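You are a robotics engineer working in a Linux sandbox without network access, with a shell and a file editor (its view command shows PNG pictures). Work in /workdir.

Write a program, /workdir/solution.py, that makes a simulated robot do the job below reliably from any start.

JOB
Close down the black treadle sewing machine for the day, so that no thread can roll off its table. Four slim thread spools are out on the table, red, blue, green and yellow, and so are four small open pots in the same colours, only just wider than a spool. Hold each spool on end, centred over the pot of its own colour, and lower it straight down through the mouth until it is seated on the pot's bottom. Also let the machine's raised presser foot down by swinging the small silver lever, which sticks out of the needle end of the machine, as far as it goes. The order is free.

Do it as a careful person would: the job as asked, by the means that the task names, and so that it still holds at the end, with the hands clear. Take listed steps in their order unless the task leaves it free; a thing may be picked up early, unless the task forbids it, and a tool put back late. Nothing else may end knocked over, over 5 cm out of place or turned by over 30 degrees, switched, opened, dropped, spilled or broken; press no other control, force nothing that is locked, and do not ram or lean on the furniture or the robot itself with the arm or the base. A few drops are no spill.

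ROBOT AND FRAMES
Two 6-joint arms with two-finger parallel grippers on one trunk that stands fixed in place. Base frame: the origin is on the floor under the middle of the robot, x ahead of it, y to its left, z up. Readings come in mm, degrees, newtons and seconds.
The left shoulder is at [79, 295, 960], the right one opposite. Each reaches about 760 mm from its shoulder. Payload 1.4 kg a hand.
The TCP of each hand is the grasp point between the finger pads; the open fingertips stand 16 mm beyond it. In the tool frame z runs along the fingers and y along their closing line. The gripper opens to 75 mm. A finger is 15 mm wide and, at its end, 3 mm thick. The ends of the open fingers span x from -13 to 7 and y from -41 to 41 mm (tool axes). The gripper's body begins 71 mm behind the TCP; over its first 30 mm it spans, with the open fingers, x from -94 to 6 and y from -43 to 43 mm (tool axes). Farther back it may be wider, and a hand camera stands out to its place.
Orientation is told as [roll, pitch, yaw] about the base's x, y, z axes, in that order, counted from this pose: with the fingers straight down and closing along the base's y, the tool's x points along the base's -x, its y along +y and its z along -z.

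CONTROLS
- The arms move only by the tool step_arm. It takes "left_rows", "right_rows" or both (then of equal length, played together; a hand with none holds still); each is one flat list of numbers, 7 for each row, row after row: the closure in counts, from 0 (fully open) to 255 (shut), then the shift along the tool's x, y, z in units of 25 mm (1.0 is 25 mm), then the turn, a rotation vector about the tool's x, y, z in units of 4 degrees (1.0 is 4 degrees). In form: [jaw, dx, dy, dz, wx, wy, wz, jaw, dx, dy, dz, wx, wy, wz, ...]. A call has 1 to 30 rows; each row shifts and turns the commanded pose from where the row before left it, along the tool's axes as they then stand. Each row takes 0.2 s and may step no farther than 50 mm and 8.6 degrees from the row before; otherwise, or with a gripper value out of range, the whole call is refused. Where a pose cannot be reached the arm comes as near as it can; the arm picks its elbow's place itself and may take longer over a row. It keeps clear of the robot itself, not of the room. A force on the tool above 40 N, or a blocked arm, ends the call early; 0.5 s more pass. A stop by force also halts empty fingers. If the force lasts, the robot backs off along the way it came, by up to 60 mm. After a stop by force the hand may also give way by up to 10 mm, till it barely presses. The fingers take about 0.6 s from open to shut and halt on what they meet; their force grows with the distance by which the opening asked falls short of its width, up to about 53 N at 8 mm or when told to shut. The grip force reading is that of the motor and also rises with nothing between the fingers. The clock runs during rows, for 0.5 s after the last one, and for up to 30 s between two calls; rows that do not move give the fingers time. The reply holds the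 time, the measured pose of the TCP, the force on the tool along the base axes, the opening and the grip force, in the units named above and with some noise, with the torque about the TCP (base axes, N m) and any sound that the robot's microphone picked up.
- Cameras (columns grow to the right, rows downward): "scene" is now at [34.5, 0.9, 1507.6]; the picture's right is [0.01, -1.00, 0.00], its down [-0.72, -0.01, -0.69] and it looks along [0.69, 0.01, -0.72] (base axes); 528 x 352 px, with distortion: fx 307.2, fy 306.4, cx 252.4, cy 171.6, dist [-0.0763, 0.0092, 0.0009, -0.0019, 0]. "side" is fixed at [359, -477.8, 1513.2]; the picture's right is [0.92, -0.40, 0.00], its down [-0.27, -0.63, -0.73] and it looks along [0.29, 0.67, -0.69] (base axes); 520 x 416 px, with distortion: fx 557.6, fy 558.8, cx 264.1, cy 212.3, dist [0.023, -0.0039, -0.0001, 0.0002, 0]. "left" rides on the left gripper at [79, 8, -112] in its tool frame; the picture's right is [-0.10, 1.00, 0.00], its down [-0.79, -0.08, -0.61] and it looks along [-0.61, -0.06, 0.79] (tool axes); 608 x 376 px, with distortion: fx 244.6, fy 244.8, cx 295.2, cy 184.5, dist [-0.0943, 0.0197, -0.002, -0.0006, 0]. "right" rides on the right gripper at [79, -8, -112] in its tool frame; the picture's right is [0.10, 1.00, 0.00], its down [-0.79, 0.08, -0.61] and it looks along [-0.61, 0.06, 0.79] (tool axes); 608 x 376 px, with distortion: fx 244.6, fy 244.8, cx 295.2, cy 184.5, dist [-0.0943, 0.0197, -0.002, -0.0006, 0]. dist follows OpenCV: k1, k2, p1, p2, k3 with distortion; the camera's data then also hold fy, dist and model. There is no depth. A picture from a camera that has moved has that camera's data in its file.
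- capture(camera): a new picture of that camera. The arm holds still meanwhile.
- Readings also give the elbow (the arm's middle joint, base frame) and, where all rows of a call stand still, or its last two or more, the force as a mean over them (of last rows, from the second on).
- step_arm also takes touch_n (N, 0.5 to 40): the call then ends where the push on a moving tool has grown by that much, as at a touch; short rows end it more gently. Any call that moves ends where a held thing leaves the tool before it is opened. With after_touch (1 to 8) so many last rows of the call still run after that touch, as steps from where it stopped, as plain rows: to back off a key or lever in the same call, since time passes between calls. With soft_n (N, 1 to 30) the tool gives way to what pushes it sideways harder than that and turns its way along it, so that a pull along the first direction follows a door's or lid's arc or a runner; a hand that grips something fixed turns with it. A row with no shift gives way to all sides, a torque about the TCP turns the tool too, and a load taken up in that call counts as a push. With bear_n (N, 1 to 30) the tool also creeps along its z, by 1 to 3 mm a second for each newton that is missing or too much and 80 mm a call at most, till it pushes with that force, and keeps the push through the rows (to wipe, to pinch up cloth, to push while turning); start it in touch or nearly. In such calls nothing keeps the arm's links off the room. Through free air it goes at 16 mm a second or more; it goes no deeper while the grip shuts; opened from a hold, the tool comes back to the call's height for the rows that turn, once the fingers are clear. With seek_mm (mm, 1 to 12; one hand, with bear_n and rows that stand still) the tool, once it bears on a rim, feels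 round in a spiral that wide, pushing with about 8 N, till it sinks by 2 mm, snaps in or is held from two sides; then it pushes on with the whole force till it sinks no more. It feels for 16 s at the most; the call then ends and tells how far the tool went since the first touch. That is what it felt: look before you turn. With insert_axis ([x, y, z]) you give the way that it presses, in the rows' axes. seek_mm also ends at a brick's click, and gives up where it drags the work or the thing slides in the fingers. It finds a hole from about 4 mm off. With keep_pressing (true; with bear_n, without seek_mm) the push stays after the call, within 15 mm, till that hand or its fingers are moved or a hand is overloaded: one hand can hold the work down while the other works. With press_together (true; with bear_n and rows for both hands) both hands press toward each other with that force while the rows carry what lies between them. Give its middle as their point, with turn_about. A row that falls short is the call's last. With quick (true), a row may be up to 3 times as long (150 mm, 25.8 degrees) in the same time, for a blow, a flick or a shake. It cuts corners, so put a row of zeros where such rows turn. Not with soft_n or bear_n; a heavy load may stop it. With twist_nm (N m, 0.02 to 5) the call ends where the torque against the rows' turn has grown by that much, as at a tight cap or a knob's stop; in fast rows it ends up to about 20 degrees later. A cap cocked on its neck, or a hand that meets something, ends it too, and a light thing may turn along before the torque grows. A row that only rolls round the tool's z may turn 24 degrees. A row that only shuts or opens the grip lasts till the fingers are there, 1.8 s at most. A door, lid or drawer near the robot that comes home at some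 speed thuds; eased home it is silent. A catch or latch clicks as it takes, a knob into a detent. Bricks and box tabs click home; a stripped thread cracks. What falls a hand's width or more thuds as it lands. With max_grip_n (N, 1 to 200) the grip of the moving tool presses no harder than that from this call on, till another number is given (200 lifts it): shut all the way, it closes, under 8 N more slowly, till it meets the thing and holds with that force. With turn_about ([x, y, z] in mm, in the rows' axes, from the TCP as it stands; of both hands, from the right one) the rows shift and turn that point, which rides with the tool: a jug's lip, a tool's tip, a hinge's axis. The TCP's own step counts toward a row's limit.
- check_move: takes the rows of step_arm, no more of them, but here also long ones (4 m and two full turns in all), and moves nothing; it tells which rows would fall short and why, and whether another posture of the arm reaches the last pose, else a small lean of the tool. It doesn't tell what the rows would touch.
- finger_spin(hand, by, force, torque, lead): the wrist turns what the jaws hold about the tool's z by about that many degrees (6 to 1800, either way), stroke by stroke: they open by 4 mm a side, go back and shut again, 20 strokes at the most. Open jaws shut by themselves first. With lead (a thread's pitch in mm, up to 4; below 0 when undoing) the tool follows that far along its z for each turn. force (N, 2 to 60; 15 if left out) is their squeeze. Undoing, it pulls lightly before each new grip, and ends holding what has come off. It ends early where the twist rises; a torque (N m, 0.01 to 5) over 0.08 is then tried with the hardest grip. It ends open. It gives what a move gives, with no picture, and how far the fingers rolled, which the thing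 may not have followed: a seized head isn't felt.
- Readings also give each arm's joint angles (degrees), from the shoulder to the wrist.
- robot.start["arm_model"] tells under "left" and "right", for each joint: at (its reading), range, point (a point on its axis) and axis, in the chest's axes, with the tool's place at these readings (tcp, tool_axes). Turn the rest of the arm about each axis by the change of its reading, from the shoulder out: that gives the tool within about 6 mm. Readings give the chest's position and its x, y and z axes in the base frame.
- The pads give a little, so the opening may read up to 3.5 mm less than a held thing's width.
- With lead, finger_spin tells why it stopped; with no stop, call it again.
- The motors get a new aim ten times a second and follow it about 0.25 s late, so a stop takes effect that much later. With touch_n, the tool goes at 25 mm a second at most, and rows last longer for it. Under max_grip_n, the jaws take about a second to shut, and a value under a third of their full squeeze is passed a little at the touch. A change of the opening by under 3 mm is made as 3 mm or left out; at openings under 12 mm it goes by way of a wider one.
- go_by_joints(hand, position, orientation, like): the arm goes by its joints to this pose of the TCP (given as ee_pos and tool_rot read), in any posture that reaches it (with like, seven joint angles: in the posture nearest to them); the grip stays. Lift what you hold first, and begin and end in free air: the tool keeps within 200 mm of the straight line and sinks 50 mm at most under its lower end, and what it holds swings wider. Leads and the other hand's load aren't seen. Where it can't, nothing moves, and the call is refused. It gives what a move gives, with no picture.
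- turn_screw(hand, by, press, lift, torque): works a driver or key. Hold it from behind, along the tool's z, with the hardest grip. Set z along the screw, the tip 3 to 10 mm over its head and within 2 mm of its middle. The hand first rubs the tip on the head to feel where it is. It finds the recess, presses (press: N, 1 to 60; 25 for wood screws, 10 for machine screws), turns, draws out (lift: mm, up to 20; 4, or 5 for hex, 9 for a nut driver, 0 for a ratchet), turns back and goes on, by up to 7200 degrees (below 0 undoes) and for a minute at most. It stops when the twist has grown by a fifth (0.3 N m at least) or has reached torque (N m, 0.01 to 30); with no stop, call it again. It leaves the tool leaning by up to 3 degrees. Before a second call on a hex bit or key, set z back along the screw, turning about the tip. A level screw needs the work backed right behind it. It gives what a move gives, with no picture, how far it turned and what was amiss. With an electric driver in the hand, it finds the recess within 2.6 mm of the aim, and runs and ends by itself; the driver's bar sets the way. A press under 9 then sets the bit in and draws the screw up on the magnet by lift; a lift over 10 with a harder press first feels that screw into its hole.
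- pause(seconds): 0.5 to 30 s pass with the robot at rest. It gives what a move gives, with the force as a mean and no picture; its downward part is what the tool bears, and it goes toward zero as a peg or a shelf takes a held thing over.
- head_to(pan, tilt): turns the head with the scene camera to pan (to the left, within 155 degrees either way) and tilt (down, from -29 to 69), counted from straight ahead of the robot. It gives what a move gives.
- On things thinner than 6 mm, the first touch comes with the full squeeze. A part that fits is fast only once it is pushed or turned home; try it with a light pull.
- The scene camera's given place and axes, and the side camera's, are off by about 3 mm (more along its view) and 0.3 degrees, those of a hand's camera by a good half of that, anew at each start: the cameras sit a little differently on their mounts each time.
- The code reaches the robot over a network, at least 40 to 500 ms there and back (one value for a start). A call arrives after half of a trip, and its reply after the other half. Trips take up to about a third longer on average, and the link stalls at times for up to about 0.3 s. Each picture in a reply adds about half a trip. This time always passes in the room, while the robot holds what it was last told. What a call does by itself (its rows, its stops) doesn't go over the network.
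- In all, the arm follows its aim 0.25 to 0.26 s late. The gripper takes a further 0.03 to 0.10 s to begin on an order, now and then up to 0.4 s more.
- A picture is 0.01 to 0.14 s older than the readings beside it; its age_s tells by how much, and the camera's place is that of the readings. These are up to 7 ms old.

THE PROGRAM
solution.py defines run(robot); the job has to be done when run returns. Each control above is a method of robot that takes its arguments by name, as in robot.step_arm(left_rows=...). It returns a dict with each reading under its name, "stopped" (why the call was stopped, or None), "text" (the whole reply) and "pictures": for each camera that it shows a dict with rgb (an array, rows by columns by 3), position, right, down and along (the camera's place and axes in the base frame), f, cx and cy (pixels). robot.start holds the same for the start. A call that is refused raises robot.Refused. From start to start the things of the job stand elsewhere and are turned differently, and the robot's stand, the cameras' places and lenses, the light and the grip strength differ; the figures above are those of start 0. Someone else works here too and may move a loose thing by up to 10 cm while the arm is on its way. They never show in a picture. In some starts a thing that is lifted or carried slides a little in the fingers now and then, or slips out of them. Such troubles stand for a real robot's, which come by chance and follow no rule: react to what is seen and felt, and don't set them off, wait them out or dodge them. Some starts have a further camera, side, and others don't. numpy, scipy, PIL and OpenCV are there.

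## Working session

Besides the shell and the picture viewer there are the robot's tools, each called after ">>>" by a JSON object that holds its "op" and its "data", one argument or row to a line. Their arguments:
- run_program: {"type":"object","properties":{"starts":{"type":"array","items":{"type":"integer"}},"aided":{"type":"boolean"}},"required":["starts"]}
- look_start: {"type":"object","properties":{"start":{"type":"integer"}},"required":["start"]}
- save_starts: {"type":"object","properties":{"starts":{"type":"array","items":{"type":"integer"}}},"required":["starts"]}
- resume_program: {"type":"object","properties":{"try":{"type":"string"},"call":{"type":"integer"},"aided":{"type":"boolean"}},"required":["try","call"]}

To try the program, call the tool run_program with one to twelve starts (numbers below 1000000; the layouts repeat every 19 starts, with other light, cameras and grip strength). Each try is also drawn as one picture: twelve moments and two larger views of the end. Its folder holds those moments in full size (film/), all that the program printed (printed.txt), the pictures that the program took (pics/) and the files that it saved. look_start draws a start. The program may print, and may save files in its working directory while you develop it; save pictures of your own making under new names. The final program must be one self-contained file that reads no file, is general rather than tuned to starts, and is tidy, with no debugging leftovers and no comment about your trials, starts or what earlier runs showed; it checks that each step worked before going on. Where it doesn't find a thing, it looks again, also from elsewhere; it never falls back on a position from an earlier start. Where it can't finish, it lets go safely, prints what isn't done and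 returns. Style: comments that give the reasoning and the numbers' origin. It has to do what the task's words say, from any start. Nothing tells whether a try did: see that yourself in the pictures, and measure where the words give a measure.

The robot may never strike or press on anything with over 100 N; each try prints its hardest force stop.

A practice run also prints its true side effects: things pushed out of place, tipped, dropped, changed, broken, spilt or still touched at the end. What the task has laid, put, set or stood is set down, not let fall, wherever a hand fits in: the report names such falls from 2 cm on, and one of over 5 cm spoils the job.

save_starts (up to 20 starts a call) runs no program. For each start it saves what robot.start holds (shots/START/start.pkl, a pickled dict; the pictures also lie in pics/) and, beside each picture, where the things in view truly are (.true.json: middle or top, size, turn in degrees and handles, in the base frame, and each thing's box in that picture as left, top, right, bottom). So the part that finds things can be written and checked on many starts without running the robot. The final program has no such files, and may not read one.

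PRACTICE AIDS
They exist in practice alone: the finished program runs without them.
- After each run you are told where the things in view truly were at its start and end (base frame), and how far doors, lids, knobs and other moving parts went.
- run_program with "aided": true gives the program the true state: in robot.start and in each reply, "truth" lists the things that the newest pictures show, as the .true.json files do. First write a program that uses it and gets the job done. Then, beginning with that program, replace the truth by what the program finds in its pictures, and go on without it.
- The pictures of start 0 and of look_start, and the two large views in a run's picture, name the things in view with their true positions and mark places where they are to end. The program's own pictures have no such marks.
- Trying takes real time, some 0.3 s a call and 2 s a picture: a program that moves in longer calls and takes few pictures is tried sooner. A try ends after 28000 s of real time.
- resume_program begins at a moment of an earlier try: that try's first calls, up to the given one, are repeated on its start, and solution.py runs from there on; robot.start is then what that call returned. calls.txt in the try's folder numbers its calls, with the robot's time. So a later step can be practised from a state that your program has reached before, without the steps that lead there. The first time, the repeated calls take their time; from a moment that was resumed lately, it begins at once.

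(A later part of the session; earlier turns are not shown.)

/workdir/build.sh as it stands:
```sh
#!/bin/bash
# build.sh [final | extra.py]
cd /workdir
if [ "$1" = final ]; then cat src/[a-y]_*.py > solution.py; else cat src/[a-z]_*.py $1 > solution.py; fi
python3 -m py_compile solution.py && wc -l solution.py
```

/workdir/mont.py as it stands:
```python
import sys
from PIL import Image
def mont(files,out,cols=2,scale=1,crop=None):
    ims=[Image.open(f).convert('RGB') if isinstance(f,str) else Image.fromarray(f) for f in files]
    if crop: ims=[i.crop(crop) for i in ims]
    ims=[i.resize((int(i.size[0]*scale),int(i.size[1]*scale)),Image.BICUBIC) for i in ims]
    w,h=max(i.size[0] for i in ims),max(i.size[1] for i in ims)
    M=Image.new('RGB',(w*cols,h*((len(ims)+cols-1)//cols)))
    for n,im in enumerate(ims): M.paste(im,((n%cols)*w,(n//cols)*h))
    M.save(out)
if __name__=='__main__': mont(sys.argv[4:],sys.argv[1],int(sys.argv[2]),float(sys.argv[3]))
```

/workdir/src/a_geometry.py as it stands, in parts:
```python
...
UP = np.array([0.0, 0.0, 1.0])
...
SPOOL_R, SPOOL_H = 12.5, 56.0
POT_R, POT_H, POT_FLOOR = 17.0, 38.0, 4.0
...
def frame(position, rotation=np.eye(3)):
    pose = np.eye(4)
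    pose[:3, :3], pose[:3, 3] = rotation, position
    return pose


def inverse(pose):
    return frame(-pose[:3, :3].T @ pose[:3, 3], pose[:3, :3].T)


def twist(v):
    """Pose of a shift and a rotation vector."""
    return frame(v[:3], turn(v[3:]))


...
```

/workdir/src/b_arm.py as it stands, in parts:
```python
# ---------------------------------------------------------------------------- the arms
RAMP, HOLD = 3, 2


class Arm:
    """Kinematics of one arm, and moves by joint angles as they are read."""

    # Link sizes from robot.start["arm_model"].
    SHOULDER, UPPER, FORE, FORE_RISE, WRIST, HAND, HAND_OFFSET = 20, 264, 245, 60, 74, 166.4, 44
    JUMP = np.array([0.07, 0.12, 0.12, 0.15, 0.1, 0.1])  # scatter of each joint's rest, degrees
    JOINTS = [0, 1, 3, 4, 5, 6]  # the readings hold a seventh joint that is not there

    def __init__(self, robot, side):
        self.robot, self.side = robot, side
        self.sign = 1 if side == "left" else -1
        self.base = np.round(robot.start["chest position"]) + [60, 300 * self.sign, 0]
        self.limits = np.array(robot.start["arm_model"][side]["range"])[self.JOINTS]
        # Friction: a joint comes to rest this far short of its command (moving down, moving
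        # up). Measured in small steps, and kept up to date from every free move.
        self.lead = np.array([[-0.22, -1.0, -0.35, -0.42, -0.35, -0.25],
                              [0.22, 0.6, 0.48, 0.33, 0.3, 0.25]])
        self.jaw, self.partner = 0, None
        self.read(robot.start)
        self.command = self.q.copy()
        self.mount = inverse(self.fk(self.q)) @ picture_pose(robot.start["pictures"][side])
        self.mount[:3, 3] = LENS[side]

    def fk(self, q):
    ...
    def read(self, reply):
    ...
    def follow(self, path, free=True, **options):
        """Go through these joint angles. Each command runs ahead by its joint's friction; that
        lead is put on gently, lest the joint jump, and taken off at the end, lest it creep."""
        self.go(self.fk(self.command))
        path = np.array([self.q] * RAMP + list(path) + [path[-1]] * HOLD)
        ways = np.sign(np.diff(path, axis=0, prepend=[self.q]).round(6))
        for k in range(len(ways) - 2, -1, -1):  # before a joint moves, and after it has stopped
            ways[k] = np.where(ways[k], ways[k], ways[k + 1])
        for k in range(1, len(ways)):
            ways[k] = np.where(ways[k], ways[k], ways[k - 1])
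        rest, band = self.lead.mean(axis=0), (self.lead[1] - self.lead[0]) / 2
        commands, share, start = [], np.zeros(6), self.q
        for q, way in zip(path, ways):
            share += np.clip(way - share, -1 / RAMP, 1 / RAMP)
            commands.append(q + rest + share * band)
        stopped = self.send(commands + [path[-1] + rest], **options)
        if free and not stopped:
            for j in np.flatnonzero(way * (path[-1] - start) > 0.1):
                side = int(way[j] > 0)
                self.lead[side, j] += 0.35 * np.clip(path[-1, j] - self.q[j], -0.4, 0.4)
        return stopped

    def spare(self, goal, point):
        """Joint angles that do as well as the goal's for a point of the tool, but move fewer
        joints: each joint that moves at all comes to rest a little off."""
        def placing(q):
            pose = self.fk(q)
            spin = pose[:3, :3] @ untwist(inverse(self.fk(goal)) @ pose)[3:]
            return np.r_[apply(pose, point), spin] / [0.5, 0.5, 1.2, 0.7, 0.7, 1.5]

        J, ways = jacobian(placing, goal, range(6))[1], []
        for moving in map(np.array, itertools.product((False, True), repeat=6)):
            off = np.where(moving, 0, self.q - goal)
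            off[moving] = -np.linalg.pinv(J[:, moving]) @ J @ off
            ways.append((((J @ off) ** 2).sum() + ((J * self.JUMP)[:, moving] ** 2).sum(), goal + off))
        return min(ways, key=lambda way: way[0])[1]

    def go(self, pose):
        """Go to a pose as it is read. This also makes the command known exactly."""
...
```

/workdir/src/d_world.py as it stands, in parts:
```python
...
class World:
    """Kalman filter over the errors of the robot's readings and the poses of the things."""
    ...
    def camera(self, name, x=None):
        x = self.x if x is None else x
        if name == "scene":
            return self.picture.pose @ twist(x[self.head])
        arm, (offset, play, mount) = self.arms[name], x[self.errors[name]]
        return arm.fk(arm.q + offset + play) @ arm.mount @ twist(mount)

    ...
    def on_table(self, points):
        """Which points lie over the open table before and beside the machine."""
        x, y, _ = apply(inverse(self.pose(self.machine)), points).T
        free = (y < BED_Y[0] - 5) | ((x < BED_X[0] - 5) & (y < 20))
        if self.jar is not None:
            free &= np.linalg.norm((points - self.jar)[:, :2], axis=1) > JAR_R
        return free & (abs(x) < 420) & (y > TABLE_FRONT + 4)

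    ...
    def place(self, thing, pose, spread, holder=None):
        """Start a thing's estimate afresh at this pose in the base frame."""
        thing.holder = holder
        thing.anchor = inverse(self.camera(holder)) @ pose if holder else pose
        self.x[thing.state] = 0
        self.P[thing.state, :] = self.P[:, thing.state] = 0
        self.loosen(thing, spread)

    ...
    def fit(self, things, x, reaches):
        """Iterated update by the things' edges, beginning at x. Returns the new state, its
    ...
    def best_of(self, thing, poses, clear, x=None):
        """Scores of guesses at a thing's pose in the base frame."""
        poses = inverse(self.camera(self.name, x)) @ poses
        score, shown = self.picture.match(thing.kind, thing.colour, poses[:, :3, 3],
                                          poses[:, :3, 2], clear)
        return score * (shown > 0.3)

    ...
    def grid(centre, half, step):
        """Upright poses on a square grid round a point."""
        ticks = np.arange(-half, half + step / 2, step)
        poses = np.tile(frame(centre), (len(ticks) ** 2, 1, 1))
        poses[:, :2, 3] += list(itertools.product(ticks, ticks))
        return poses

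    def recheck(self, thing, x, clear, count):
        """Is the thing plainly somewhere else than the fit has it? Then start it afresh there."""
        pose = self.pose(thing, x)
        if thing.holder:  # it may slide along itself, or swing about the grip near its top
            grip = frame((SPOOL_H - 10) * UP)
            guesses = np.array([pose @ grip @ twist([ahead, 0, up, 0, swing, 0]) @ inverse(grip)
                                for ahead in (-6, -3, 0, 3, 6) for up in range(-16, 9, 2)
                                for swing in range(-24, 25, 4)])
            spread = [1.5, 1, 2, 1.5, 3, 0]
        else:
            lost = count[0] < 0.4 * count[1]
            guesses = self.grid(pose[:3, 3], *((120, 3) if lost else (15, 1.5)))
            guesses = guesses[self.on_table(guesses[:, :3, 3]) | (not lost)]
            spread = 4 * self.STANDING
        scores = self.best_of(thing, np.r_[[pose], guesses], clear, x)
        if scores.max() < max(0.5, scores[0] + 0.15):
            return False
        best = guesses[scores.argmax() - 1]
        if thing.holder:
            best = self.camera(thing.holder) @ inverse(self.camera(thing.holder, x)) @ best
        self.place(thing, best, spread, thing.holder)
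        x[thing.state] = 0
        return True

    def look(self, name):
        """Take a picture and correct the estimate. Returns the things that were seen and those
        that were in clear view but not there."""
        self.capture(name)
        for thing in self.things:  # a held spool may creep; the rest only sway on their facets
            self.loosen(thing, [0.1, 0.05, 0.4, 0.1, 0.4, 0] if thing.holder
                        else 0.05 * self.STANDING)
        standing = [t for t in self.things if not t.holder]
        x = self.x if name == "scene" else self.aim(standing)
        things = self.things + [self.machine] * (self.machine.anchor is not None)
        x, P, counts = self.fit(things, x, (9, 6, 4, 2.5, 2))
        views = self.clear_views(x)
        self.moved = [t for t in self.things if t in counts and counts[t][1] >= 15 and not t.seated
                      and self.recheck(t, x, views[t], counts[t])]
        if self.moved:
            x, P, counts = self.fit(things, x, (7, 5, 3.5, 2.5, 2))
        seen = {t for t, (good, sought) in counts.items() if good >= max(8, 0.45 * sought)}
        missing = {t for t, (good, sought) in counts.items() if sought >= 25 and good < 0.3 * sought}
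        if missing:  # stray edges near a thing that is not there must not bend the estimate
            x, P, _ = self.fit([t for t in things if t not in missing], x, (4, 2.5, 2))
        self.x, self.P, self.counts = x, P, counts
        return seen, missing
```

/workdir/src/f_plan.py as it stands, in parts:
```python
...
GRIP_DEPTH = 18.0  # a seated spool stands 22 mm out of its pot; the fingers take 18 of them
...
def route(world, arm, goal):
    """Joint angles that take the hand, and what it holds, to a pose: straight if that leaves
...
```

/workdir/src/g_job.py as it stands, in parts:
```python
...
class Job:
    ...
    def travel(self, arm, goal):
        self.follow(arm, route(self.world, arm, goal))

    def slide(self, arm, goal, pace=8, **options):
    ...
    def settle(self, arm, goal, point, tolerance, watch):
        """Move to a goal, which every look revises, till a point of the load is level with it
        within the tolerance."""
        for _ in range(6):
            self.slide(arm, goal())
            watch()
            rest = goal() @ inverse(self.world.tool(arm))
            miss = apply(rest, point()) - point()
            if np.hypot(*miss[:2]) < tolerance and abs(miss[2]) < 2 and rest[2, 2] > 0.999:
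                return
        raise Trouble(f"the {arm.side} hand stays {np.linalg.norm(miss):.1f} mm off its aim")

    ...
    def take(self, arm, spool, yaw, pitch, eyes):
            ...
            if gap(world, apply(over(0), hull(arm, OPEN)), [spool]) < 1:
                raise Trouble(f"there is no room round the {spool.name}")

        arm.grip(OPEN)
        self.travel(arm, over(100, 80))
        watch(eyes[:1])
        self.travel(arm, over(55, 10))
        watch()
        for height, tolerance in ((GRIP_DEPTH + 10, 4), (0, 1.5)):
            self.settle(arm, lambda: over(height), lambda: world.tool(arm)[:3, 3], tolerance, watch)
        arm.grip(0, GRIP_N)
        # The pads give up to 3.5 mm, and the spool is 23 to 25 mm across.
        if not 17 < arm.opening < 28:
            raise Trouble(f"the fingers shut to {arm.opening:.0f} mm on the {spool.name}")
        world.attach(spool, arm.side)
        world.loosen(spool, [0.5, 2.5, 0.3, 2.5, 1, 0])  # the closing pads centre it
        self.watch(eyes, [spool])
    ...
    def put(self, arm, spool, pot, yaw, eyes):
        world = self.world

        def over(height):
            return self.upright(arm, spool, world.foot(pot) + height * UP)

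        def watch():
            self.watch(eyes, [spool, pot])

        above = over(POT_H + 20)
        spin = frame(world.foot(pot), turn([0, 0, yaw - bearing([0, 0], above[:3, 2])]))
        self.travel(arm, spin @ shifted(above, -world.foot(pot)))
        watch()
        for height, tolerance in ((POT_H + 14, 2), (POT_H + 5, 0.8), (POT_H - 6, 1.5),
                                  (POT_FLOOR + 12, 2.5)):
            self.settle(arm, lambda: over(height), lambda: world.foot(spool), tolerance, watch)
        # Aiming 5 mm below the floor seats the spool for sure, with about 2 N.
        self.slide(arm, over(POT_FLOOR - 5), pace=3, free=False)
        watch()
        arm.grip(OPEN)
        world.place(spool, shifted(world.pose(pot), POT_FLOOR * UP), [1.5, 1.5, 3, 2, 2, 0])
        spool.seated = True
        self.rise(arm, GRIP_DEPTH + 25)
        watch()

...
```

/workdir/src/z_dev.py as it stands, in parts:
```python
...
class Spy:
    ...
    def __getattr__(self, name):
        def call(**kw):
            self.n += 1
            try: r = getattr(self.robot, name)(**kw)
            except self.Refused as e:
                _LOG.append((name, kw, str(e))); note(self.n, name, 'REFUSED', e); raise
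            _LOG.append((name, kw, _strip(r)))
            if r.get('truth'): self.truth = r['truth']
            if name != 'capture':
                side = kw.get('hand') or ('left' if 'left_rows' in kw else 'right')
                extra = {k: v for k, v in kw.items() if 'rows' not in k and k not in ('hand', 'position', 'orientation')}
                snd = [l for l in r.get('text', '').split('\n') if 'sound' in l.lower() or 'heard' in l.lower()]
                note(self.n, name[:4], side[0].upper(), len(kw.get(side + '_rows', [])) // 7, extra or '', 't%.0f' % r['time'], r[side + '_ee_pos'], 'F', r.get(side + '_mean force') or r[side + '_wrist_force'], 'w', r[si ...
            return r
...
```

```bash
cd /workdir; python3 - <<'E'
s=open('src/b_arm.py').read()
s=s.replace(s[s.index("    def spare("):s.index("    def go(")],"")
s=s.replace(s[s.index("    JUMP = "):s.index("    JOINTS = [0")],"")
s=s.replace("RAMP, HOLD = 3, 2\n\n\n","").replace("[self.q] * RAMP + list(path) + [path[-1]] * HOLD","[self.q] * 2 + list(path) + [path[-1]]").replace("-1 / RAMP, 1 / RAMP","-0.5, 0.5")
s=s.replace("        self.go(self.fk(self.command))\n","")
s=s.replace("[[-0.22, -1.0, -0.35, -0.42, -0.35, -0.25]","[[-0.26, -1.03, -0.42, -0.38, -0.38, -0.3]").replace("[0.22, 0.6, 0.48, 0.33, 0.3, 0.25]","[0.26, 0.7, 0.3, 0.42, 0.38, 0.3]").replace("+= 0.35 * np.clip","+= 0.25 * np.clip")
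open('src/b_arm.py','w').write(s)
s=open('src/g_job.py').read()
s=s.replace('''        self.follow(arm, route(self.world, arm, goal))
''','''        arm.go(arm.fk(arm.command))
        self.follow(arm, route(self.world, arm, goal))
''')
s=s.replace("abs(miss[2]) < 2 and","abs(miss[2]) < 2.5 and").replace("((GRIP_DEPTH + 10, 4), (0, 1.5))","((GRIP_DEPTH + 10, 4), (0, 2.2))").replace("(POT_H + 14, 2), (POT_H + 5, 0.8), (POT_H - 6, 1.5),","(POT_H + 6, 1.2), (POT_H - 7, 2.5),").replace("(POT_FLOOR + 12, 2.5)","(POT_FLOOR + 12, 3)").replace("range(6):\n            self.slide","range(9):\n            self.slide")
open('src/g_job.py','w').write(s)
E
./build.sh
```

```text
1315 solution.py
```

>>> {"op": "run_program", "data": {
  "starts": [0],
  "aided": true
}}

```text
start 0: the program ran to its end; ended at 95 s after 70 calls; force stops 0; side effects: spare spool is still touched; picture: runs/010_start0/film.png
truly, at the start (base frame, mm): thread spool middle [457.0, 155.0, 788.0], turned -41.0 degrees; bead pot middle [434.0, 107.0, 779.0], turned -101.0 degrees; thread spool middle [509.0, 122.0, 788.0], turned -67.0 degrees; bead pot middle [484.0, 57.0, 779.0], turned 20.0 degrees; thread spool middle [601.0, 78.0, 788.0], turned 122.0 degrees; bead pot middle [569.0, 5.0, 779.0], turned -110.0 degrees; thread spool middle [655.0, -121.0, 788.0], turned -65.0 degrees; bead pot middle [731.0, -64.0, 779.0], turned -143.0 degrees; treadle machine foot lever middle [687.0, 194.0, 847.0], turned to 50.0 degrees (shut 0.0, open 50.0); red sash middle [254.0, 347.0, 727.0], its own corners [[176.0, 344.0, 605.0], [292.0, 226.0, 761.0], [386.0, 294.0, 762.0], [258.0, 421.0, 627.0]], 54% lying open; tied bundle middle [436.0, 461.0, 798.0], turned -45.0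 degrees; treadle machine needle bar middle [718.0, 173.0, 881.0], slid to 0.0 (shut 0.0, open 28.0); rag ball middle [709.0, 328.0, 799.0], turned -45.0 degrees
truly, at the end (base frame, mm): thread spool middle [457.0, 155.0, 788.0], turned -41.0 degrees; bead pot middle [434.0, 107.0, 779.0], turned -101.0 degrees; thread spool middle [509.0, 122.0, 788.0], turned -67.0 degrees; bead pot middle [484.0, 57.0, 779.0], turned 20.0 degrees; thread spool middle [577.0, -1.0, 826.0], turned 116.0 degrees; bead pot middle [574.0, -1.0, 779.0], turned -110.0 degrees; thread spool middle [655.0, -121.0, 788.0], turned -65.0 degrees; bead pot middle [731.0, -64.0, 779.0], turned -143.0 degrees; treadle machine foot lever middle [687.0, 194.0, 847.0], turned to 50.0 degrees (shut 0.0, open 50.0); bobbin middle [767.0, 39.0, 771.0], turned -45.0 degrees; treadle machine needle bar middle [718.0, 173.0, 881.0], slid to 0.0 (shut 0.0, open 28.0); treadle machine presser foot middle [728.0, 184.0, 787.0], slid to 11.5 (shut 0.0, open 12.0); thread cop middle [782.0, -135.0, 876.0], turned -45.0 degrees; thread cop middle [786.0, -135.0, 831.0], turned -45.0 degrees; thread cop middle [778.0, -135.0, 921.0], turned -45.0 degrees; thread cop middle [757.0, -175.0, 831.0], turned -45.0 degrees
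truly, parts that move: treadle machine foot lever turns from 0 (shut) to 50 (open) degrees: 50 at the start, 50 to 50 on the way, 50 at the end; treadle machine needle bar slides from 0 (shut) to 28 (open) mm: 0 at the start, 0 to 0 on the way, 0 at the end; treadle machine presser foot slides from 0 (shut) to 12 (open) mm: 11.5 at the start, 11.5 to 11.5 on the way, 11.5 at the end; treadle machine stitch dial turns from 0 (shut) to 140 (open) degrees: 0 at the start, 0 to 0 on the way, 0 at the end
EXC Trouble('the left hand stays 6.9 mm off its aim')
```

```bash
cd /workdir; cat > tv.sh <<'E'
#!/bin/bash
# compact trace: tv.sh RUN from to
f=$(ls -d runs/$1*)/trace.txt; [ "$1" = r ] && f=replay.txt
sed -E 's/ [0-9.]+s$//; s/dcam \[[^]]*\]//; s/ +/ /g; s/\[ /[/g; s/ \]/]/g' $f | sed -n "${2:-1},${3:-999}p" | cut -c1-230
E
chmod +x tv.sh; ./tv.sh 010 7 75
```

```text
 est rs[462. 159.1 760.] bs[514.2 126.4 760.] gs[606.1 83.4 760.] ys[661.1 -113.6 760.] rp[439.4 111.3 760.] bp[489.7 60.8 760.] gp[575.6 10.3 760.] yp[737.8 -58.6 760.] M [722.2 223.4 760.] jar [784. -156. 760.]
7 go_b R 0 {'like': [-11.061984538435256, -38.7337301750691, 0.0, 134.36877907590113, 39.90219896418178, 82.20245198186427, -7.8707788260541625]} t9 [300.0, -330.6, 1000.8] F [1.2, 0.9, 2.3] w 75.0 0.0 
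8 step R 25 t15 [415.6, -137.6, 905.8] F [2.7, 0.3, -0.6] w 75.0 0.1 
9 LOOK right rs20/20 bs22/22 gs34/37 ys49/51 rp52/52 bp51/51 gp70/71 yp58/62 M71/71 
== take left green spool -21.6 35 ['left', 'right']
10 step L 3 t17 [250.6, 481.0, 1049.9] F [2.46, 0.99, 1.96] w 44.1 0.0 
11 go_b L 0 {'like': [-48.10800576506563, -16.533033945483417, 0.0, 104.42696812412879, 65.11822427860747, 76.37491875627296, -24.82384612076335]} t18 [250.5, 481.0, 1049.9] F [2.0, 1.2, 1.5] w 44.1 0.1 
12 step L 30 t25 [528.1, 144.8, 926.1] F [-0.4, 2.0, 0.7] w 44.1 0.0 
13 step L 7 t27 [528.0, 111.6, 914.4] F [-0.9, 1.5, -1.6] w 44.1 0.1 
14 LOOK left bs27/34 gs73/77 ys46/52 bp51/51 gp108/111 yp37/38 M80/80 MOVED ['bs'] 
15 go_b L 0 {'like': [22.01871126313213, 30.80142728401353, 0.0, 83.9562881514901, 30.037889667515582, 90.22034408122708, 0.31468709388562627]} t29 [528.0, 111.6, 914.4] F [-0.5, 1.5, -1.1] w 44.1 0.0 
16 step L 16 t32 [592.1, 80.2, 870.0] F [-1.4, -0.2, -0.1] w 44.1 0.1 
17 LOOK left gs90/105 ys59/66 gp125/140 yp32/32 M80/80 
18 LOOK right rs18/21 bs22/22 gs34/37 ys51/52 rp52/52 bp57/57 gp70/72 yp58/62 M69/69 
19 step L 11 t36 [600.3, 76.5, 846.8] F [-5.0, 2.4, -0.8] w 44.1 0.1 
20 LOOK left gs95/106 ys71/72 gp124/140 yp21/21 M80/80 MOVED ['yp'] 
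21 LOOK right rs18/21 bs23/23 gs35/37 ys51/52 rp52/52 bp57/57 gp70/72 yp59/62 M69/70 
22 step L 12 t40 [600.4, 76.3, 817.7] F [-7.0, 3.0, 0.6] w 44.1 0.1 
23 LOOK left bs14/17 gs91/106 ys70/74 bp12/13 gp121/140 M67/67 
24 LOOK right rs16/21 bs23/23 gs22/24 ys49/51 rp52/52 bp57/57 gp70/72 yp58/63 M68/69 
25 step L 7 {'max_grip_n': 22} t45 [600.5, 76.2, 818.0] F [0.73, -0.23, 0.32] w 23.0 19.9 
26 LOOK left bs13/17 gs87/106 ys67/74 bp11/13 gp124/140 yp26/26 M67/68 MOVED ['yp'] | rel [31.2 72.4 -0.] sd [0.5 0.4 0.4] tilt [-0.7 -0.4] inhand [-0.5 0. 1.1]
27 LOOK right rs16/21 bs22/22 gs25/27 ys51/52 rp52/52 bp57/57 gp69/72 yp56/62 M68/69 MOVED ['yp'] | rel [31.1 72.4 -0.1] sd [0.5 0.4 0.5] tilt [-0.7 -0.4] inhand [-0.5 0. 1.2]
28 step L 17 t50 [599.7, 76.6, 873.9] F [-8.7, 3.2, -2.6] w 23.0 20.2 
29 LOOK left gs93/106 ys61/69 gp116/140 yp83/84 M53/54 | rel [30.1 73.1 55.8] sd [0.5 0.4 0.5] tilt [-0.7 -0.5] inhand [-0.7 0. 0.7]
30 LOOK right rs17/22 bs22/22 gs36/37 ys50/52 rp52/52 bp57/57 gp81/87 yp58/64 M75/76 MOVED ['yp'] | rel [30.3 73. 55.3] sd [0.5 0.3 0.5] tilt [-0.5 -0.6] inhand [-0.8 -0. 1.2]
== put left green spool green pot -29.3 ['left', 'right']
31 go_b L 0 {'like': [22.932667568777706, 53.25175696776332, 0.0, 54.70397115425397, 36.960549779673116, 91.80037762178537, 0.9825623602593337]} t52 [599.9, 76.7, 874.2] F [-2.8, 1.5, -1.9] w 23.0 19.8 
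32 step L 14 t56 [569.8, 5.6, 876.8] F [0.0, 0.6, -1.2] w 23.0 19.7 
33 LOOK left gs76/86 ys62/67 gp?47/120 yp14/14 M35/36 MOVED ['gp'] | rel [-6.8 6.5 57.8] sd [0.7 0.5 0.6] tilt [-0.1 0.1] inhand [-0.5 -0. 1.2]
34 LOOK right rs19/21 bs23/23 gs45/47 ys49/51 rp52/52 bp55/56 gp84/87 yp57/62 M74/75 MOVED ['gp'] | rel [0.8 2. 57.7] sd [0.9 0.9 0.5] tilt [-0.2 0.1] inhand [-0.6 -0. 1.2]
35 step L 8 t59 [568.6, 5.0, 861.8] F [-5.4, 4.2, -1.0] w 23.0 20.4 
36 LOOK left gs60/71 ys54/56 gp63/112 yp11/11 M38/38 MOVED ['gp'] | rel [-3.1 2.7 42.7] sd [0.6 0.4 0.5] tilt [0.2 -0.1] inhand [-0.3 0. 1.6]
37 LOOK right rs20/21 bs22/22 gs31/35 ys48/51 rp52/52 bp55/56 gp72/74 yp58/63 M68/70 | rel [-1.9 1.9 42.3] sd [0.5 0.3 0.6] tilt [0.8 -0.5] inhand [-0.9 -0. 2.2]
38 step L 6 t62 [569.8, 4.4, 860.7] F [7.6, -5.1, 0.1] w 23.0 20.3 
39 LOOK left gs58/69 ys52/56 gp94/114 yp13/13 M38/38 MOVED ['gp'] | rel [0.1 0.7 40.6] sd [0.5 0.3 0.5] tilt [0. -0.2] inhand [-0.7 -0. 2.3]
40 LOOK right rs20/21 bs23/23 gs30/34 ys49/51 rp52/52 bp56/56 gp72/73 yp56/63 M68/69 | rel [0.2 0.7 40.5] sd [0.4 0.3 0.6] tilt [0.4 -0.4] inhand [-1. -0.1 2.6]
41 step L 6 t65 [569.5, 4.8, 862.1] F [8.3, -4.7, 0.1] w 23.0 20.2 
42 LOOK left gs57/69 ys53/58 gp!20/111 yp14/15 M37/37 MOVED ['gp'] | rel [-9.1 6.6 41.9] sd [4.2 4.1 0.5] tilt [0.1 -0.1] inhand [-1. -0.1 2.6]
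43 LOOK right rs20/22 bs23/23 gs31/33 ys49/52 rp51/51 bp55/56 gp73/74 yp58/63 M67/69 MOVED ['yp'] | rel [0.3 0.8 41.8] sd [1. 0.9 0.6] tilt [0.3 -0.2] inhand [-1.2 -0.1 2.8]
44 step L 8 t69 [573.1, 2.8, 856.5] F [-2.7, 1.0, -0.6] w 23.0 19.9 
45 LOOK left gs67/76 ys57/63 gp70/116 yp14/14 M36/37 | rel [5.7 -1.8 36.7] sd [0.5 0.3 0.5] tilt [-1.6 0.2] inhand [-1.1 -0.1 2.9]
46 LOOK right rs20/22 bs21/21 gs29/31 ys50/51 rp51/51 bp55/56 gp48/67 yp59/63 M68/69 | rel [5.4 -1.6 36.9] sd [0.4 0.3 0.6] tilt [-1.8 0.3] inhand [-0.9 -0.1 2.7]
47 step L 7 t72 [573.2, 3.1, 856.4] F [-1.7, 1.2, -0.9] w 23.0 19.7 
48 LOOK left gs60/68 ys58/62 gp93/115 yp15/15 M37/37 MOVED ['gp'] | rel [4.6 -0.6 36.9] sd [0.5 0.4 0.5] tilt [-1.2 0.3] inhand [-0.9 -0.1 2.6]
49 LOOK right rs18/21 bs22/22 gs29/30 ys50/51 rp51/51 bp56/56 gp72/72 yp58/63 M67/69 | rel [4.8 -0.7 36.9] sd [0.4 0.3 0.6] tilt [-1.2 0.3] inhand [-0.9 -0.1 2.7]
50 step L 7 t75 [573.5, 2.7, 856.4] F [1.5, 0.1, 0.8] w 23.0 20.5 
51 LOOK left gs59/68 ys57/62 gp64/114 yp15/15 M37/37 MOVED ['gp'] | rel [2. 1. 37.] sd [0.6 0.4 0.5] tilt [-1. 0.3] inhand [-0.9 -0.1 2.6]
52 LOOK right rs18/21 bs22/22 gs28/29 ys50/51 rp51/51 bp56/56 gp69/71 yp58/63 M68/69 | rel [3.4 0. 36.8] sd [0.5 0.3 0.6] tilt [-0.8 0.2] inhand [-1.1 -0.1 2.9]
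53 step L 7 t78 [572.6, 2.4, 856.6] F [3.8, -2.9, 1.4] w 23.0 19.9 
54 LOOK left gs59/68 ys57/60 gp101/114 yp15/15 M37/37 MOVED ['gp'] | rel [3.9 -0.3 37.] sd [0.5 0.3 0.5] tilt [-0.7 0.2] inhand [-1. -0.1 2.9]
55 LOOK right rs19/21 bs22/22 gs30/30 ys49/51 rp51/51 bp56/56 gp69/69 yp58/63 M68/69 | rel [3.9 -0.3 37.] sd [0.4 0.3 0.6] tilt [-0.6 0.2] inhand [-1.1 -0.1 3.]
56 step L 7 t82 [574.7, 1.2, 856.1] F [-5.7, 4.1, -0.9] w 23.0 20.4 
57 LOOK left gs60/67 ys60/63 gp102/115 yp15/16 M37/37 MOVED ['gp'] | rel [4.4 -0.5 36.9] sd [0.5 0.3 0.5] tilt [-1.5 0.7] inhand [-1.1 -0.1 2.8]
58 LOOK right rs19/21 bs22/22 gs26/30 ys49/51 rp51/51 bp55/56 gp72/72 yp59/63 M70/70 | rel [4.5 -0.6 36.9] sd [0.4 0.3 0.6] tilt [-1.6 0.8] inhand [-1. -0.1 2.7]
59 step L 7 t85 [574.8, -0.6, 856.9] F [6.9, -3.7, 1.0] w 23.0 20.5 
60 LOOK left gs58/68 ys61/63 gp97/114 yp16/17 M37/37 MOVED ['gp'] | rel [3.8 -0.7 37.1] sd [0.5 0.4 0.5] tilt [-0.8 0.5] inhand [-1. -0.1 2.6]
61 LOOK right rs19/21 bs22/22 gs27/30 ys49/52 rp51/51 bp56/56 gp72/72 yp59/63 M68/69 | rel [3.7 -0.6 37.1] sd [0.4 0.3 0.6] tilt [-0.7 0.5] inhand [-1. -0.1 2.7]
62 step L 7 t88 [574.2, -0.5, 856.1] F [-7.5, 5.2, -1.0] w 23.0 19.9 
63 LOOK left gs59/66 ys58/62 gp66/113 yp15/15 M37/37 MOVED ['gp'] | rel [0.9 1.9 36.7] sd [0.6 0.4 0.5] tilt [-0.8 0.2] inhand [-1. -0.1 2.7]
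64 LOOK right rs19/21 bs22/22 gs25/30 ys48/52 rp51/51 bp56/56 gp71/71 yp59/63 M68/69 | rel [2. 1.1 36.5] sd [0.5 0.3 0.6] tilt [-0.7 0.1] inhand [-1.2 -0.1 2.9]
65 step L 7 t91 [575.2, -0.5, 856.5] F [-6.2, 3.2, -1.1] w 23.0 20.4 
66 LOOK left gs60/66 ys58/62 gp64/113 yp16/16 M37/37 MOVED ['gp'] | rel [1.9 1.2 37.2] sd [0.6 0.4 0.5] tilt [-0.6 0.3] inhand [-1.2 -0.1 3.]
67 LOOK right rs19/21 bs22/22 gs26/30 ys48/52 rp51/51 bp55/56 gp71/72 yp58/63 M67/69 | rel [2.4 0.8 37.] sd [0.4 0.3 0.6] tilt [-0.2 0.1] inhand [-1.5 -0.1 3.3]
68 step L 7 t94 [575.4, -2.1, 856.1] F [-5.5, 3.5, 0.2] w 23.0 20.2 
69 LOOK left gs62/67 ys63/65 gp87/114 yp16/17 M37/37 MOVED ['gp'] | rel [3.4 -0. 37.] sd [0.5 0.4 0.5] tilt [-1.2 0.4] inhand [-1.4 -0.2 3.3]
70 LOOK right rs19/21 bs22/22 gs29/31 ys48/52 rp51/51 bp55/56 gp71/72 yp57/63 M69/69 | rel [3.4 -0. 37.] sd [0.4 0.3 0.6] tilt [-0.9 0.2] inhand [-1.5 -0.2 3.5]
TROUBLE in put the left hand stays 6.9 mm off its aim
 est rs[463.1 152.5 760.] bs[515.1 120.3 760.] gs[584.2 -1.6 797.] ys[661.7 -118.8 760.] rp[441.3 105.6 760.] bp[490.8 54.9 760.] gp[580.8 -1.6 760.] yp[735.2 -61.6 760.] M [719.3 217.2 760.] jar [784. -156. 760.]
```

```bash
cd /workdir; sed -i "s/('hand', 'position', 'orientation')/('hand', 'position', 'orientation', 'like')/" src/z_dev.py; cat > x.py <<'E'
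World.recheck=lambda *a: False
E
python3 replay.py 010 26,27,33,34,36,37 x.py; ./tv.sh r 28 42; python3 -c "
from mont import mont
from PIL import Image
import numpy as np
mont([np.array(Image.open(f'v/o_{n}.png').crop(b)) for n,b in ((26,(300,250,900,700)),(27,(300,150,900,600)),(33,(300,250,900,700)),(34,(300,150,900,600)),(36,(300,250,900,700)),(37,(300,150,900,600)))],'v/a.png',2,1)"
```

```text
26 LOOK left bs14/17 gs88/106 ys66/74 bp11/13 gp123/140 yp26/26 M67/68 | rel [31.1 72.5 -0.] sd [0.6 0.4 0.3] tilt [-0.7 -0.4] inhand [-0.5 0. 1.1]
27 LOOK right rs15/21 bs22/22 gs25/27 ys51/52 rp52/52 bp57/57 gp69/72 yp57/62 M69/70 | rel [31.2 72.4 -0.2] sd [0.5 0.4 0.5] tilt [-0.7 -0.4] inhand [-0.5 0. 1.2]
28 step L 17 t50 [599.7, 76.6, 873.9] F [-8.7, 3.2, -2.6] w 23.0 20.2 
29 LOOK left gs93/106 ys59/69 gp116/140 yp83/83 M53/54 | rel [30.2 73.1 55.9] sd [0.5 0.4 0.5] tilt [-0.7 -0.5] inhand [-0.7 0. 0.8]
30 LOOK right rs17/21 bs22/22 gs36/37 ys50/51 rp52/52 bp57/57 gp80/86 yp58/63 M75/76 | rel [30.3 73. 55.4] sd [0.5 0.3 0.5] tilt [-0.6 -0.6] inhand [-0.8 -0. 1.2]
== put left green spool green pot -29.3 ['left', 'right']
31 go_b L 0 t52 [599.9, 76.7, 874.2] F [-2.8, 1.5, -1.9] w 23.0 19.8 
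32 step L 14 t56 [569.8, 5.6, 876.8] F [0.0, 0.6, -1.2] w 23.0 19.7 
33 LOOK left gs93/101 ys61/67 gp104/131 yp14/14 M35/36 | rel [0.4 1.9 58.2] sd [0.5 0.4 0.5] tilt [-0.3 0.1] inhand [-0.7 -0. 1.1]
34 LOOK right rs19/21 bs23/23 gs45/47 ys49/51 rp52/52 bp55/56 gp83/86 yp57/62 M73/75 | rel [0.6 1.7 58.2] sd [0.4 0.3 0.5] tilt [-0.4 0.2] inhand [-0.8 -0. 1.]
35 step L 8 t59 [568.6, 5.0, 861.8] F [-5.4, 4.2, -1.0] w 23.0 20.4 
36 LOOK left gs65/77 ys54/56 gp95/113 yp11/11 M38/38 | rel [-1.1 1.3 42.7] sd [0.4 0.3 0.5] tilt [-0.1 -0.] inhand [-0.3 0. 1.4]
37 LOOK right rs20/21 bs23/23 gs30/36 ys48/51 rp52/52 bp55/56 gp73/74 yp57/62 M68/70 | rel [-0.9 1.2 42.6] sd [0.4 0.3 0.6] tilt [0.4 -0.3] inhand [-0.8 -0. 1.8]
 est rs[459.8 154.8 760.] bs[511.5 122.4 760.] gs[571.2 7.6 802.6] ys[658.3 -117. 760.] rp[437.7 107.8 760.] bp[487.2 57.2 760.] gp[572.1 6.4 760.] yp[732.2 -60.1 760.] M [715.8 218.9 760.] jar [784. -156. 760.]ls: cannot access 'runs/r*': No such file or directory
```

View /workdir/v/a.png

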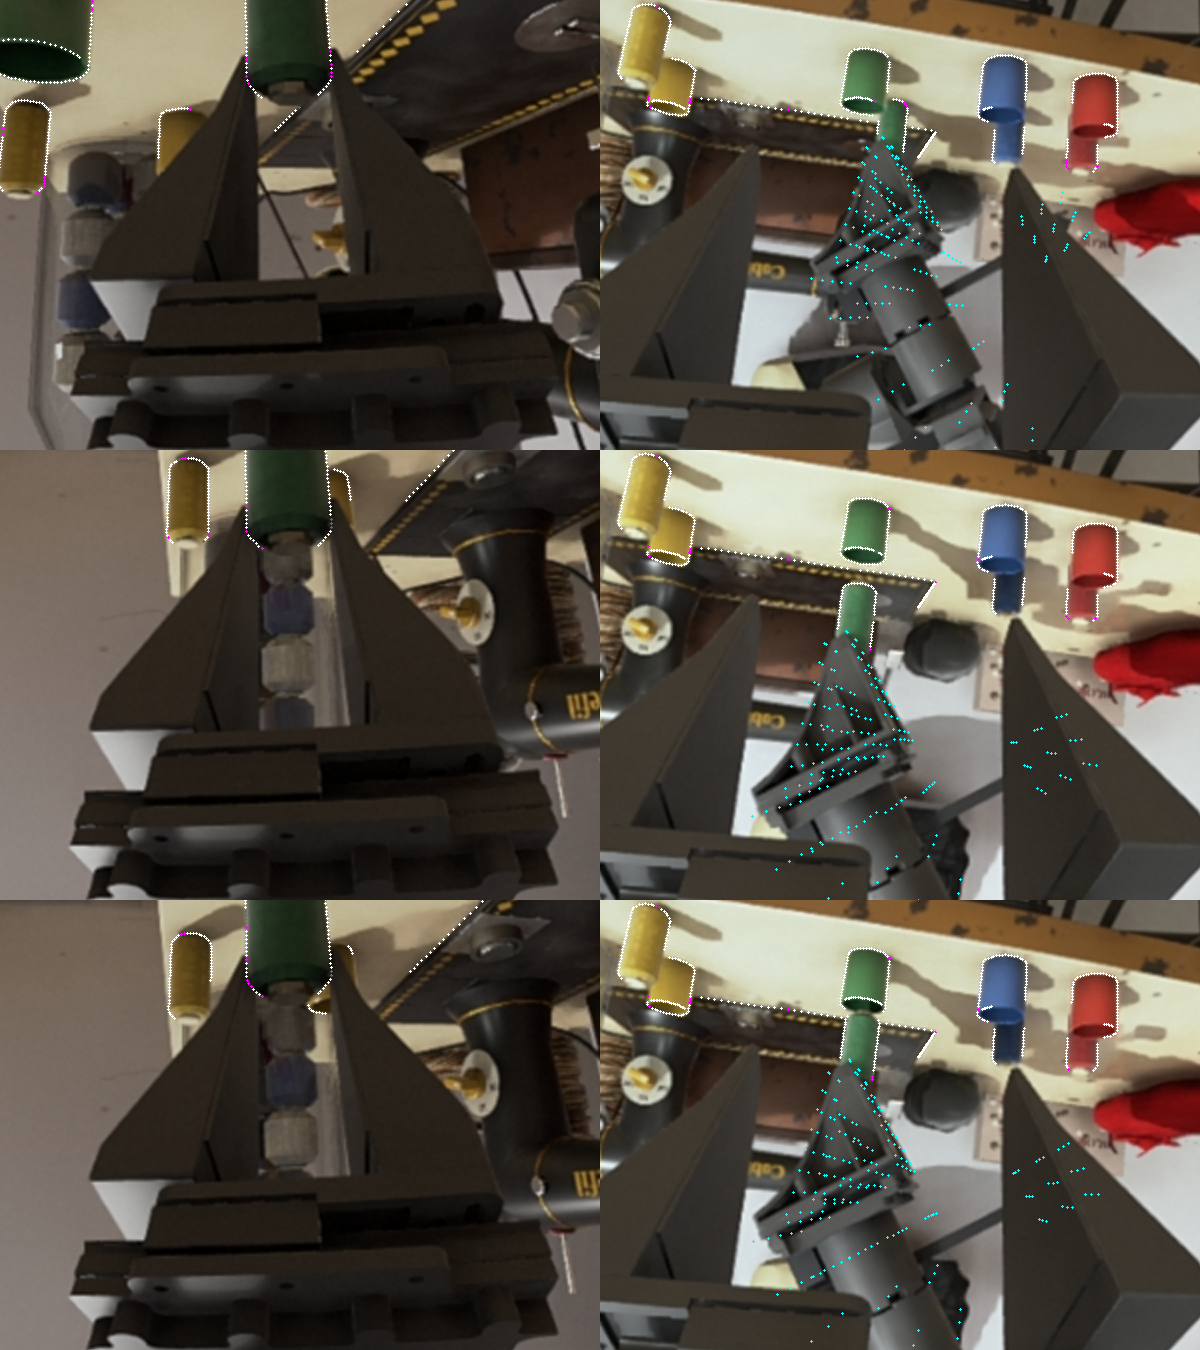

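```bash
cd /workdir; python3 - <<'E'
s=open('src/d_world.py').read()
old=s[s.index("    def recheck("):s.index("    def look(")]
new='''    def refit(self, thing, x, pose, spread):
        """Fit one thing alone from this pose, with the camera as x has it, and change nothing.
        Returns the share of its edge points that fit, and its pose."""
        kept = self.x, self.P, thing.anchor
        self.x, self.P = x.copy(), np.zeros(self.P.shape)
        self.place(thing, pose, spread, thing.holder)
        fitted, _, counts = self.fit([thing], self.x, (8, 5, 3, 2))
        pose, (good, sought) = self.pose(thing, fitted), counts.get(thing, (0, 0))
        self.x, self.P, thing.anchor = kept
        return good / max(sought, 25), pose

    def recheck(self, thing, x, clear, share):
        """Do a thing's edges fit plainly better somewhere else? Then start it afresh there."""
        pose = self.pose(thing, x)
        if thing.holder:  # it may slide along itself, or swing about the grip near its top
            grip = frame((SPOOL_H - 10) * UP)
            guesses = np.array([pose @ grip @ twist([ahead, 0, up, 0, swing, 0]) @ inverse(grip)
                                for ahead in (-6, -3, 0, 3, 6) for up in range(-16, 9, 2)
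                                for swing in range(-24, 25, 4)])
            spread = [2.5, 1, 3, 1.5, 5, 0]
        else:
            guesses = self.grid(pose[:3, 3], 120 if share < 0.45 else 21, 3)
            guesses = guesses[self.on_table(guesses[:, :3, 3]) | (share >= 0.45)]
            spread = 5 * self.STANDING
        scores = self.best_of(thing, np.r_[[pose], guesses], clear, x)[1:]
        starts = [pose] + [guesses[k] for k in np.argsort(scores)[-1:] if scores[k] > 0.5]
        better, best = max((self.refit(thing, x, start, spread) for start in starts),
                           key=lambda fit: fit[0])
        if better < max(0.65, share + 0.15):
            return False
        if thing.holder:
            best = self.camera(thing.holder) @ inverse(self.camera(thing.holder, x)) @ best
        self.place(thing, best, spread, thing.holder)
        x[thing.state] = 0
        return True

'''
s=s.replace(old,new)
old=s[s.index("        self.moved = ["):s.index("        if self.moved:")]
new='''        self.moved = [t for t, (good, sought) in counts.items()
                      if t is not self.machine and not t.seated and sought >= 18
                      and good < 0.8 * sought and self.recheck(t, x, views[t], good / sought)]
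'''
s=s.replace(old,new)
open('src/d_world.py','w').write(s)
E
sed -i 's#^f=.*#if [ "$1" = r ]; then f=replay.txt; else f=$(ls -d runs/$1*)/trace.txt; fi#' tv.sh
echo "JOINTS=1" > x.py; python3 replay.py 010 52 x.py; ./tv.sh r 45 72 | sed -E 's/LOOK (left|right).* (gs[^ ]*) .*(gp[^ ]*) .* M[0-9/]*/\1 \2 \3/'; grep MOVED replay.txt | cut -c1-150
```

```text
35 step L 8 t59 [568.6, 5.0, 861.8] F [-5.4, 4.2, -1.0] w 23.0 20.4 
 want 0.17 1.09 1.01 -1.71 0.05 0.17 | got 0.11 0.89 1.51 -1.79 0.03 0.01 | cmd-q 0.08 0.07 -0.59 0.09 0.04 0.14 | miss [-0.9 1.3 -0.9]
36 left gs65/77 gp95/113 | rel [-1.1 1.3 42.7] sd [0.4 0.3 0.5] tilt [-0.1 -0.] inhand [-0.3 0. 1.4]
37 right gs30/36 gp73/74 | rel [-0.9 1.2 42.6] sd [0.4 0.3 0.6] tilt [0.4 -0.3] inhand [-0.8 -0. 1.8]
38 step L 6 t62 [569.8, 4.4, 860.7] F [7.6, -5.1, 0.1] w 23.0 20.3 
 want 0.03 -0.34 0.52 -0.65 -0.06 0.07 | got 0.01 -0.41 1.30 -1.58 0.09 0.03 | cmd-q 0.05 -0.04 -0.92 0.95 -0.13 0.04 | miss [0.7 0.3 -2.5]
39 left gs64/77 gp96/114 | rel [0.3 0.6 40.7] sd [0.4 0.3 0.5] tilt [-0.3 0.] inhand [-0.5 -0. 2.]
40 right gs32/34 gp72/73 | rel [0.4 0.5 40.6] sd [0.4 0.3 0.6] tilt [0. -0.2] inhand [-0.8 -0. 2.3]
41 step L 6 t65 [569.5, 4.8, 862.1] F [8.3, -4.7, 0.1] w 23.0 20.2 
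 want 0.01 -0.32 -0.14 0.34 -0.12 0.09 | got -0.05 -0.71 1.16 -0.84 -0.09 0.10 | cmd-q 0.09 0.30 -1.49 1.25 -0.01 -0.02 | miss [0. 0.7 -2.]
42 left gs66/77 gp94/114 | rel [0.2 0.4 41.8] sd [0.4 0.3 0.5] tilt [-0.3 0.2] inhand [-0.6 -0. 2.3]
43 right gs33/34 gp72/73 | rel [0.3 0.3 41.7] sd [0.4 0.3 0.6] tilt [-0.2 0.1] inhand [-0.8 -0. 2.5]
44 step L 8 t69 [573.1, 2.8, 856.5] F [-2.7, 1.0, -0.6] w 23.0 19.9 
 want 0.03 0.70 1.07 -1.57 -0.01 0.04 | got 0.13 -0.35 2.64 -3.95 0.51 0.09 | cmd-q -0.06 1.00 -1.81 2.49 -0.50 -0.05 | miss [3.8 -1.6 5.1]
45 left gs65/76 gp61/116 | rel [6.6 -2.3 37.1] sd [0.4 0.3 0.5] tilt [-2. 0.6] inhand [-0.8 -0. 2.5]
46 right gs28/29 gp60/67OVED ['gp'] | rel [2.7 -3.2 37.2] sd [1. 1. 0.6] tilt [-2.3 0.7] inhand [-0.5 -0. 2.2]
47 step L 8 t72 [573.2, 3.1, 856.4] F [-1.7, 1.2, -0.9] w 23.0 19.7 
 want -0.37 2.62 -4.51 4.29 -0.65 0.00 | got -0.10 0.69 -1.53 1.47 -0.22 0.10 | cmd-q -0.24 1.94 -3.28 2.99 -0.41 -0.10 | miss [0.4 -2.2 6.]
48 left gs68/75 gp102/115 | rel [4.7 -0.8 37.] sd [0.4 0.3 0.5] tilt [-1.8 0.7] inhand [-0.4 -0. 2.1]
49 right gs28/30 gp70/70 | rel [4.8 -0.9 37.] sd [0.4 0.3 0.6] tilt [-1.8 0.8] inhand [-0.4 -0. 2.]
50 step L 7 t75 [573.5, 2.7, 856.4] F [1.5, 0.1, 0.8] w 23.0 20.5 
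 want 0.06 1.80 -2.82 3.00 -0.18 0.21 | got -0.01 0.54 -1.15 0.93 -0.08 0.09 | cmd-q 0.08 1.31 -2.01 2.28 -0.14 0.11 | miss [3.2 -0.5 6.]
51 left gs67/76 gp98/115 | rel [4.9 -1. 36.9] sd [0.4 0.3 0.5] tilt [-1.5 0.7] inhand [-0.4 0. 1.9]
52 right gs28/29 gp70/70 | rel [4.8 -1. 36.9] sd [0.4 0.3 0.6] tilt [-1.5 0.7] inhand [-0.4 0. 1.9]
 est rs[459.9 155. 760.] bs[511.8 122.6 760.] gs[578.2 4.8 796.9] ys[658.7 -116.4 760.] rp[438. 108. 760.] bp[487.4 57.4 760.] gp[573.4 5.8 760.] yp[732.3 -59.5 760.] M [716. 219.5 760.] jar [784. -156. 760.]
46 LOOK right rs18/21 bs23/23 gs28/29 ys50/51 rp51/51 bp55/56 gp60/67 yp60/63 M67/69 MOVED ['gp'] dcam [-0.  -0.   0.1 -0.   0.  -0. ] | rel [ 2.7 -3.
```

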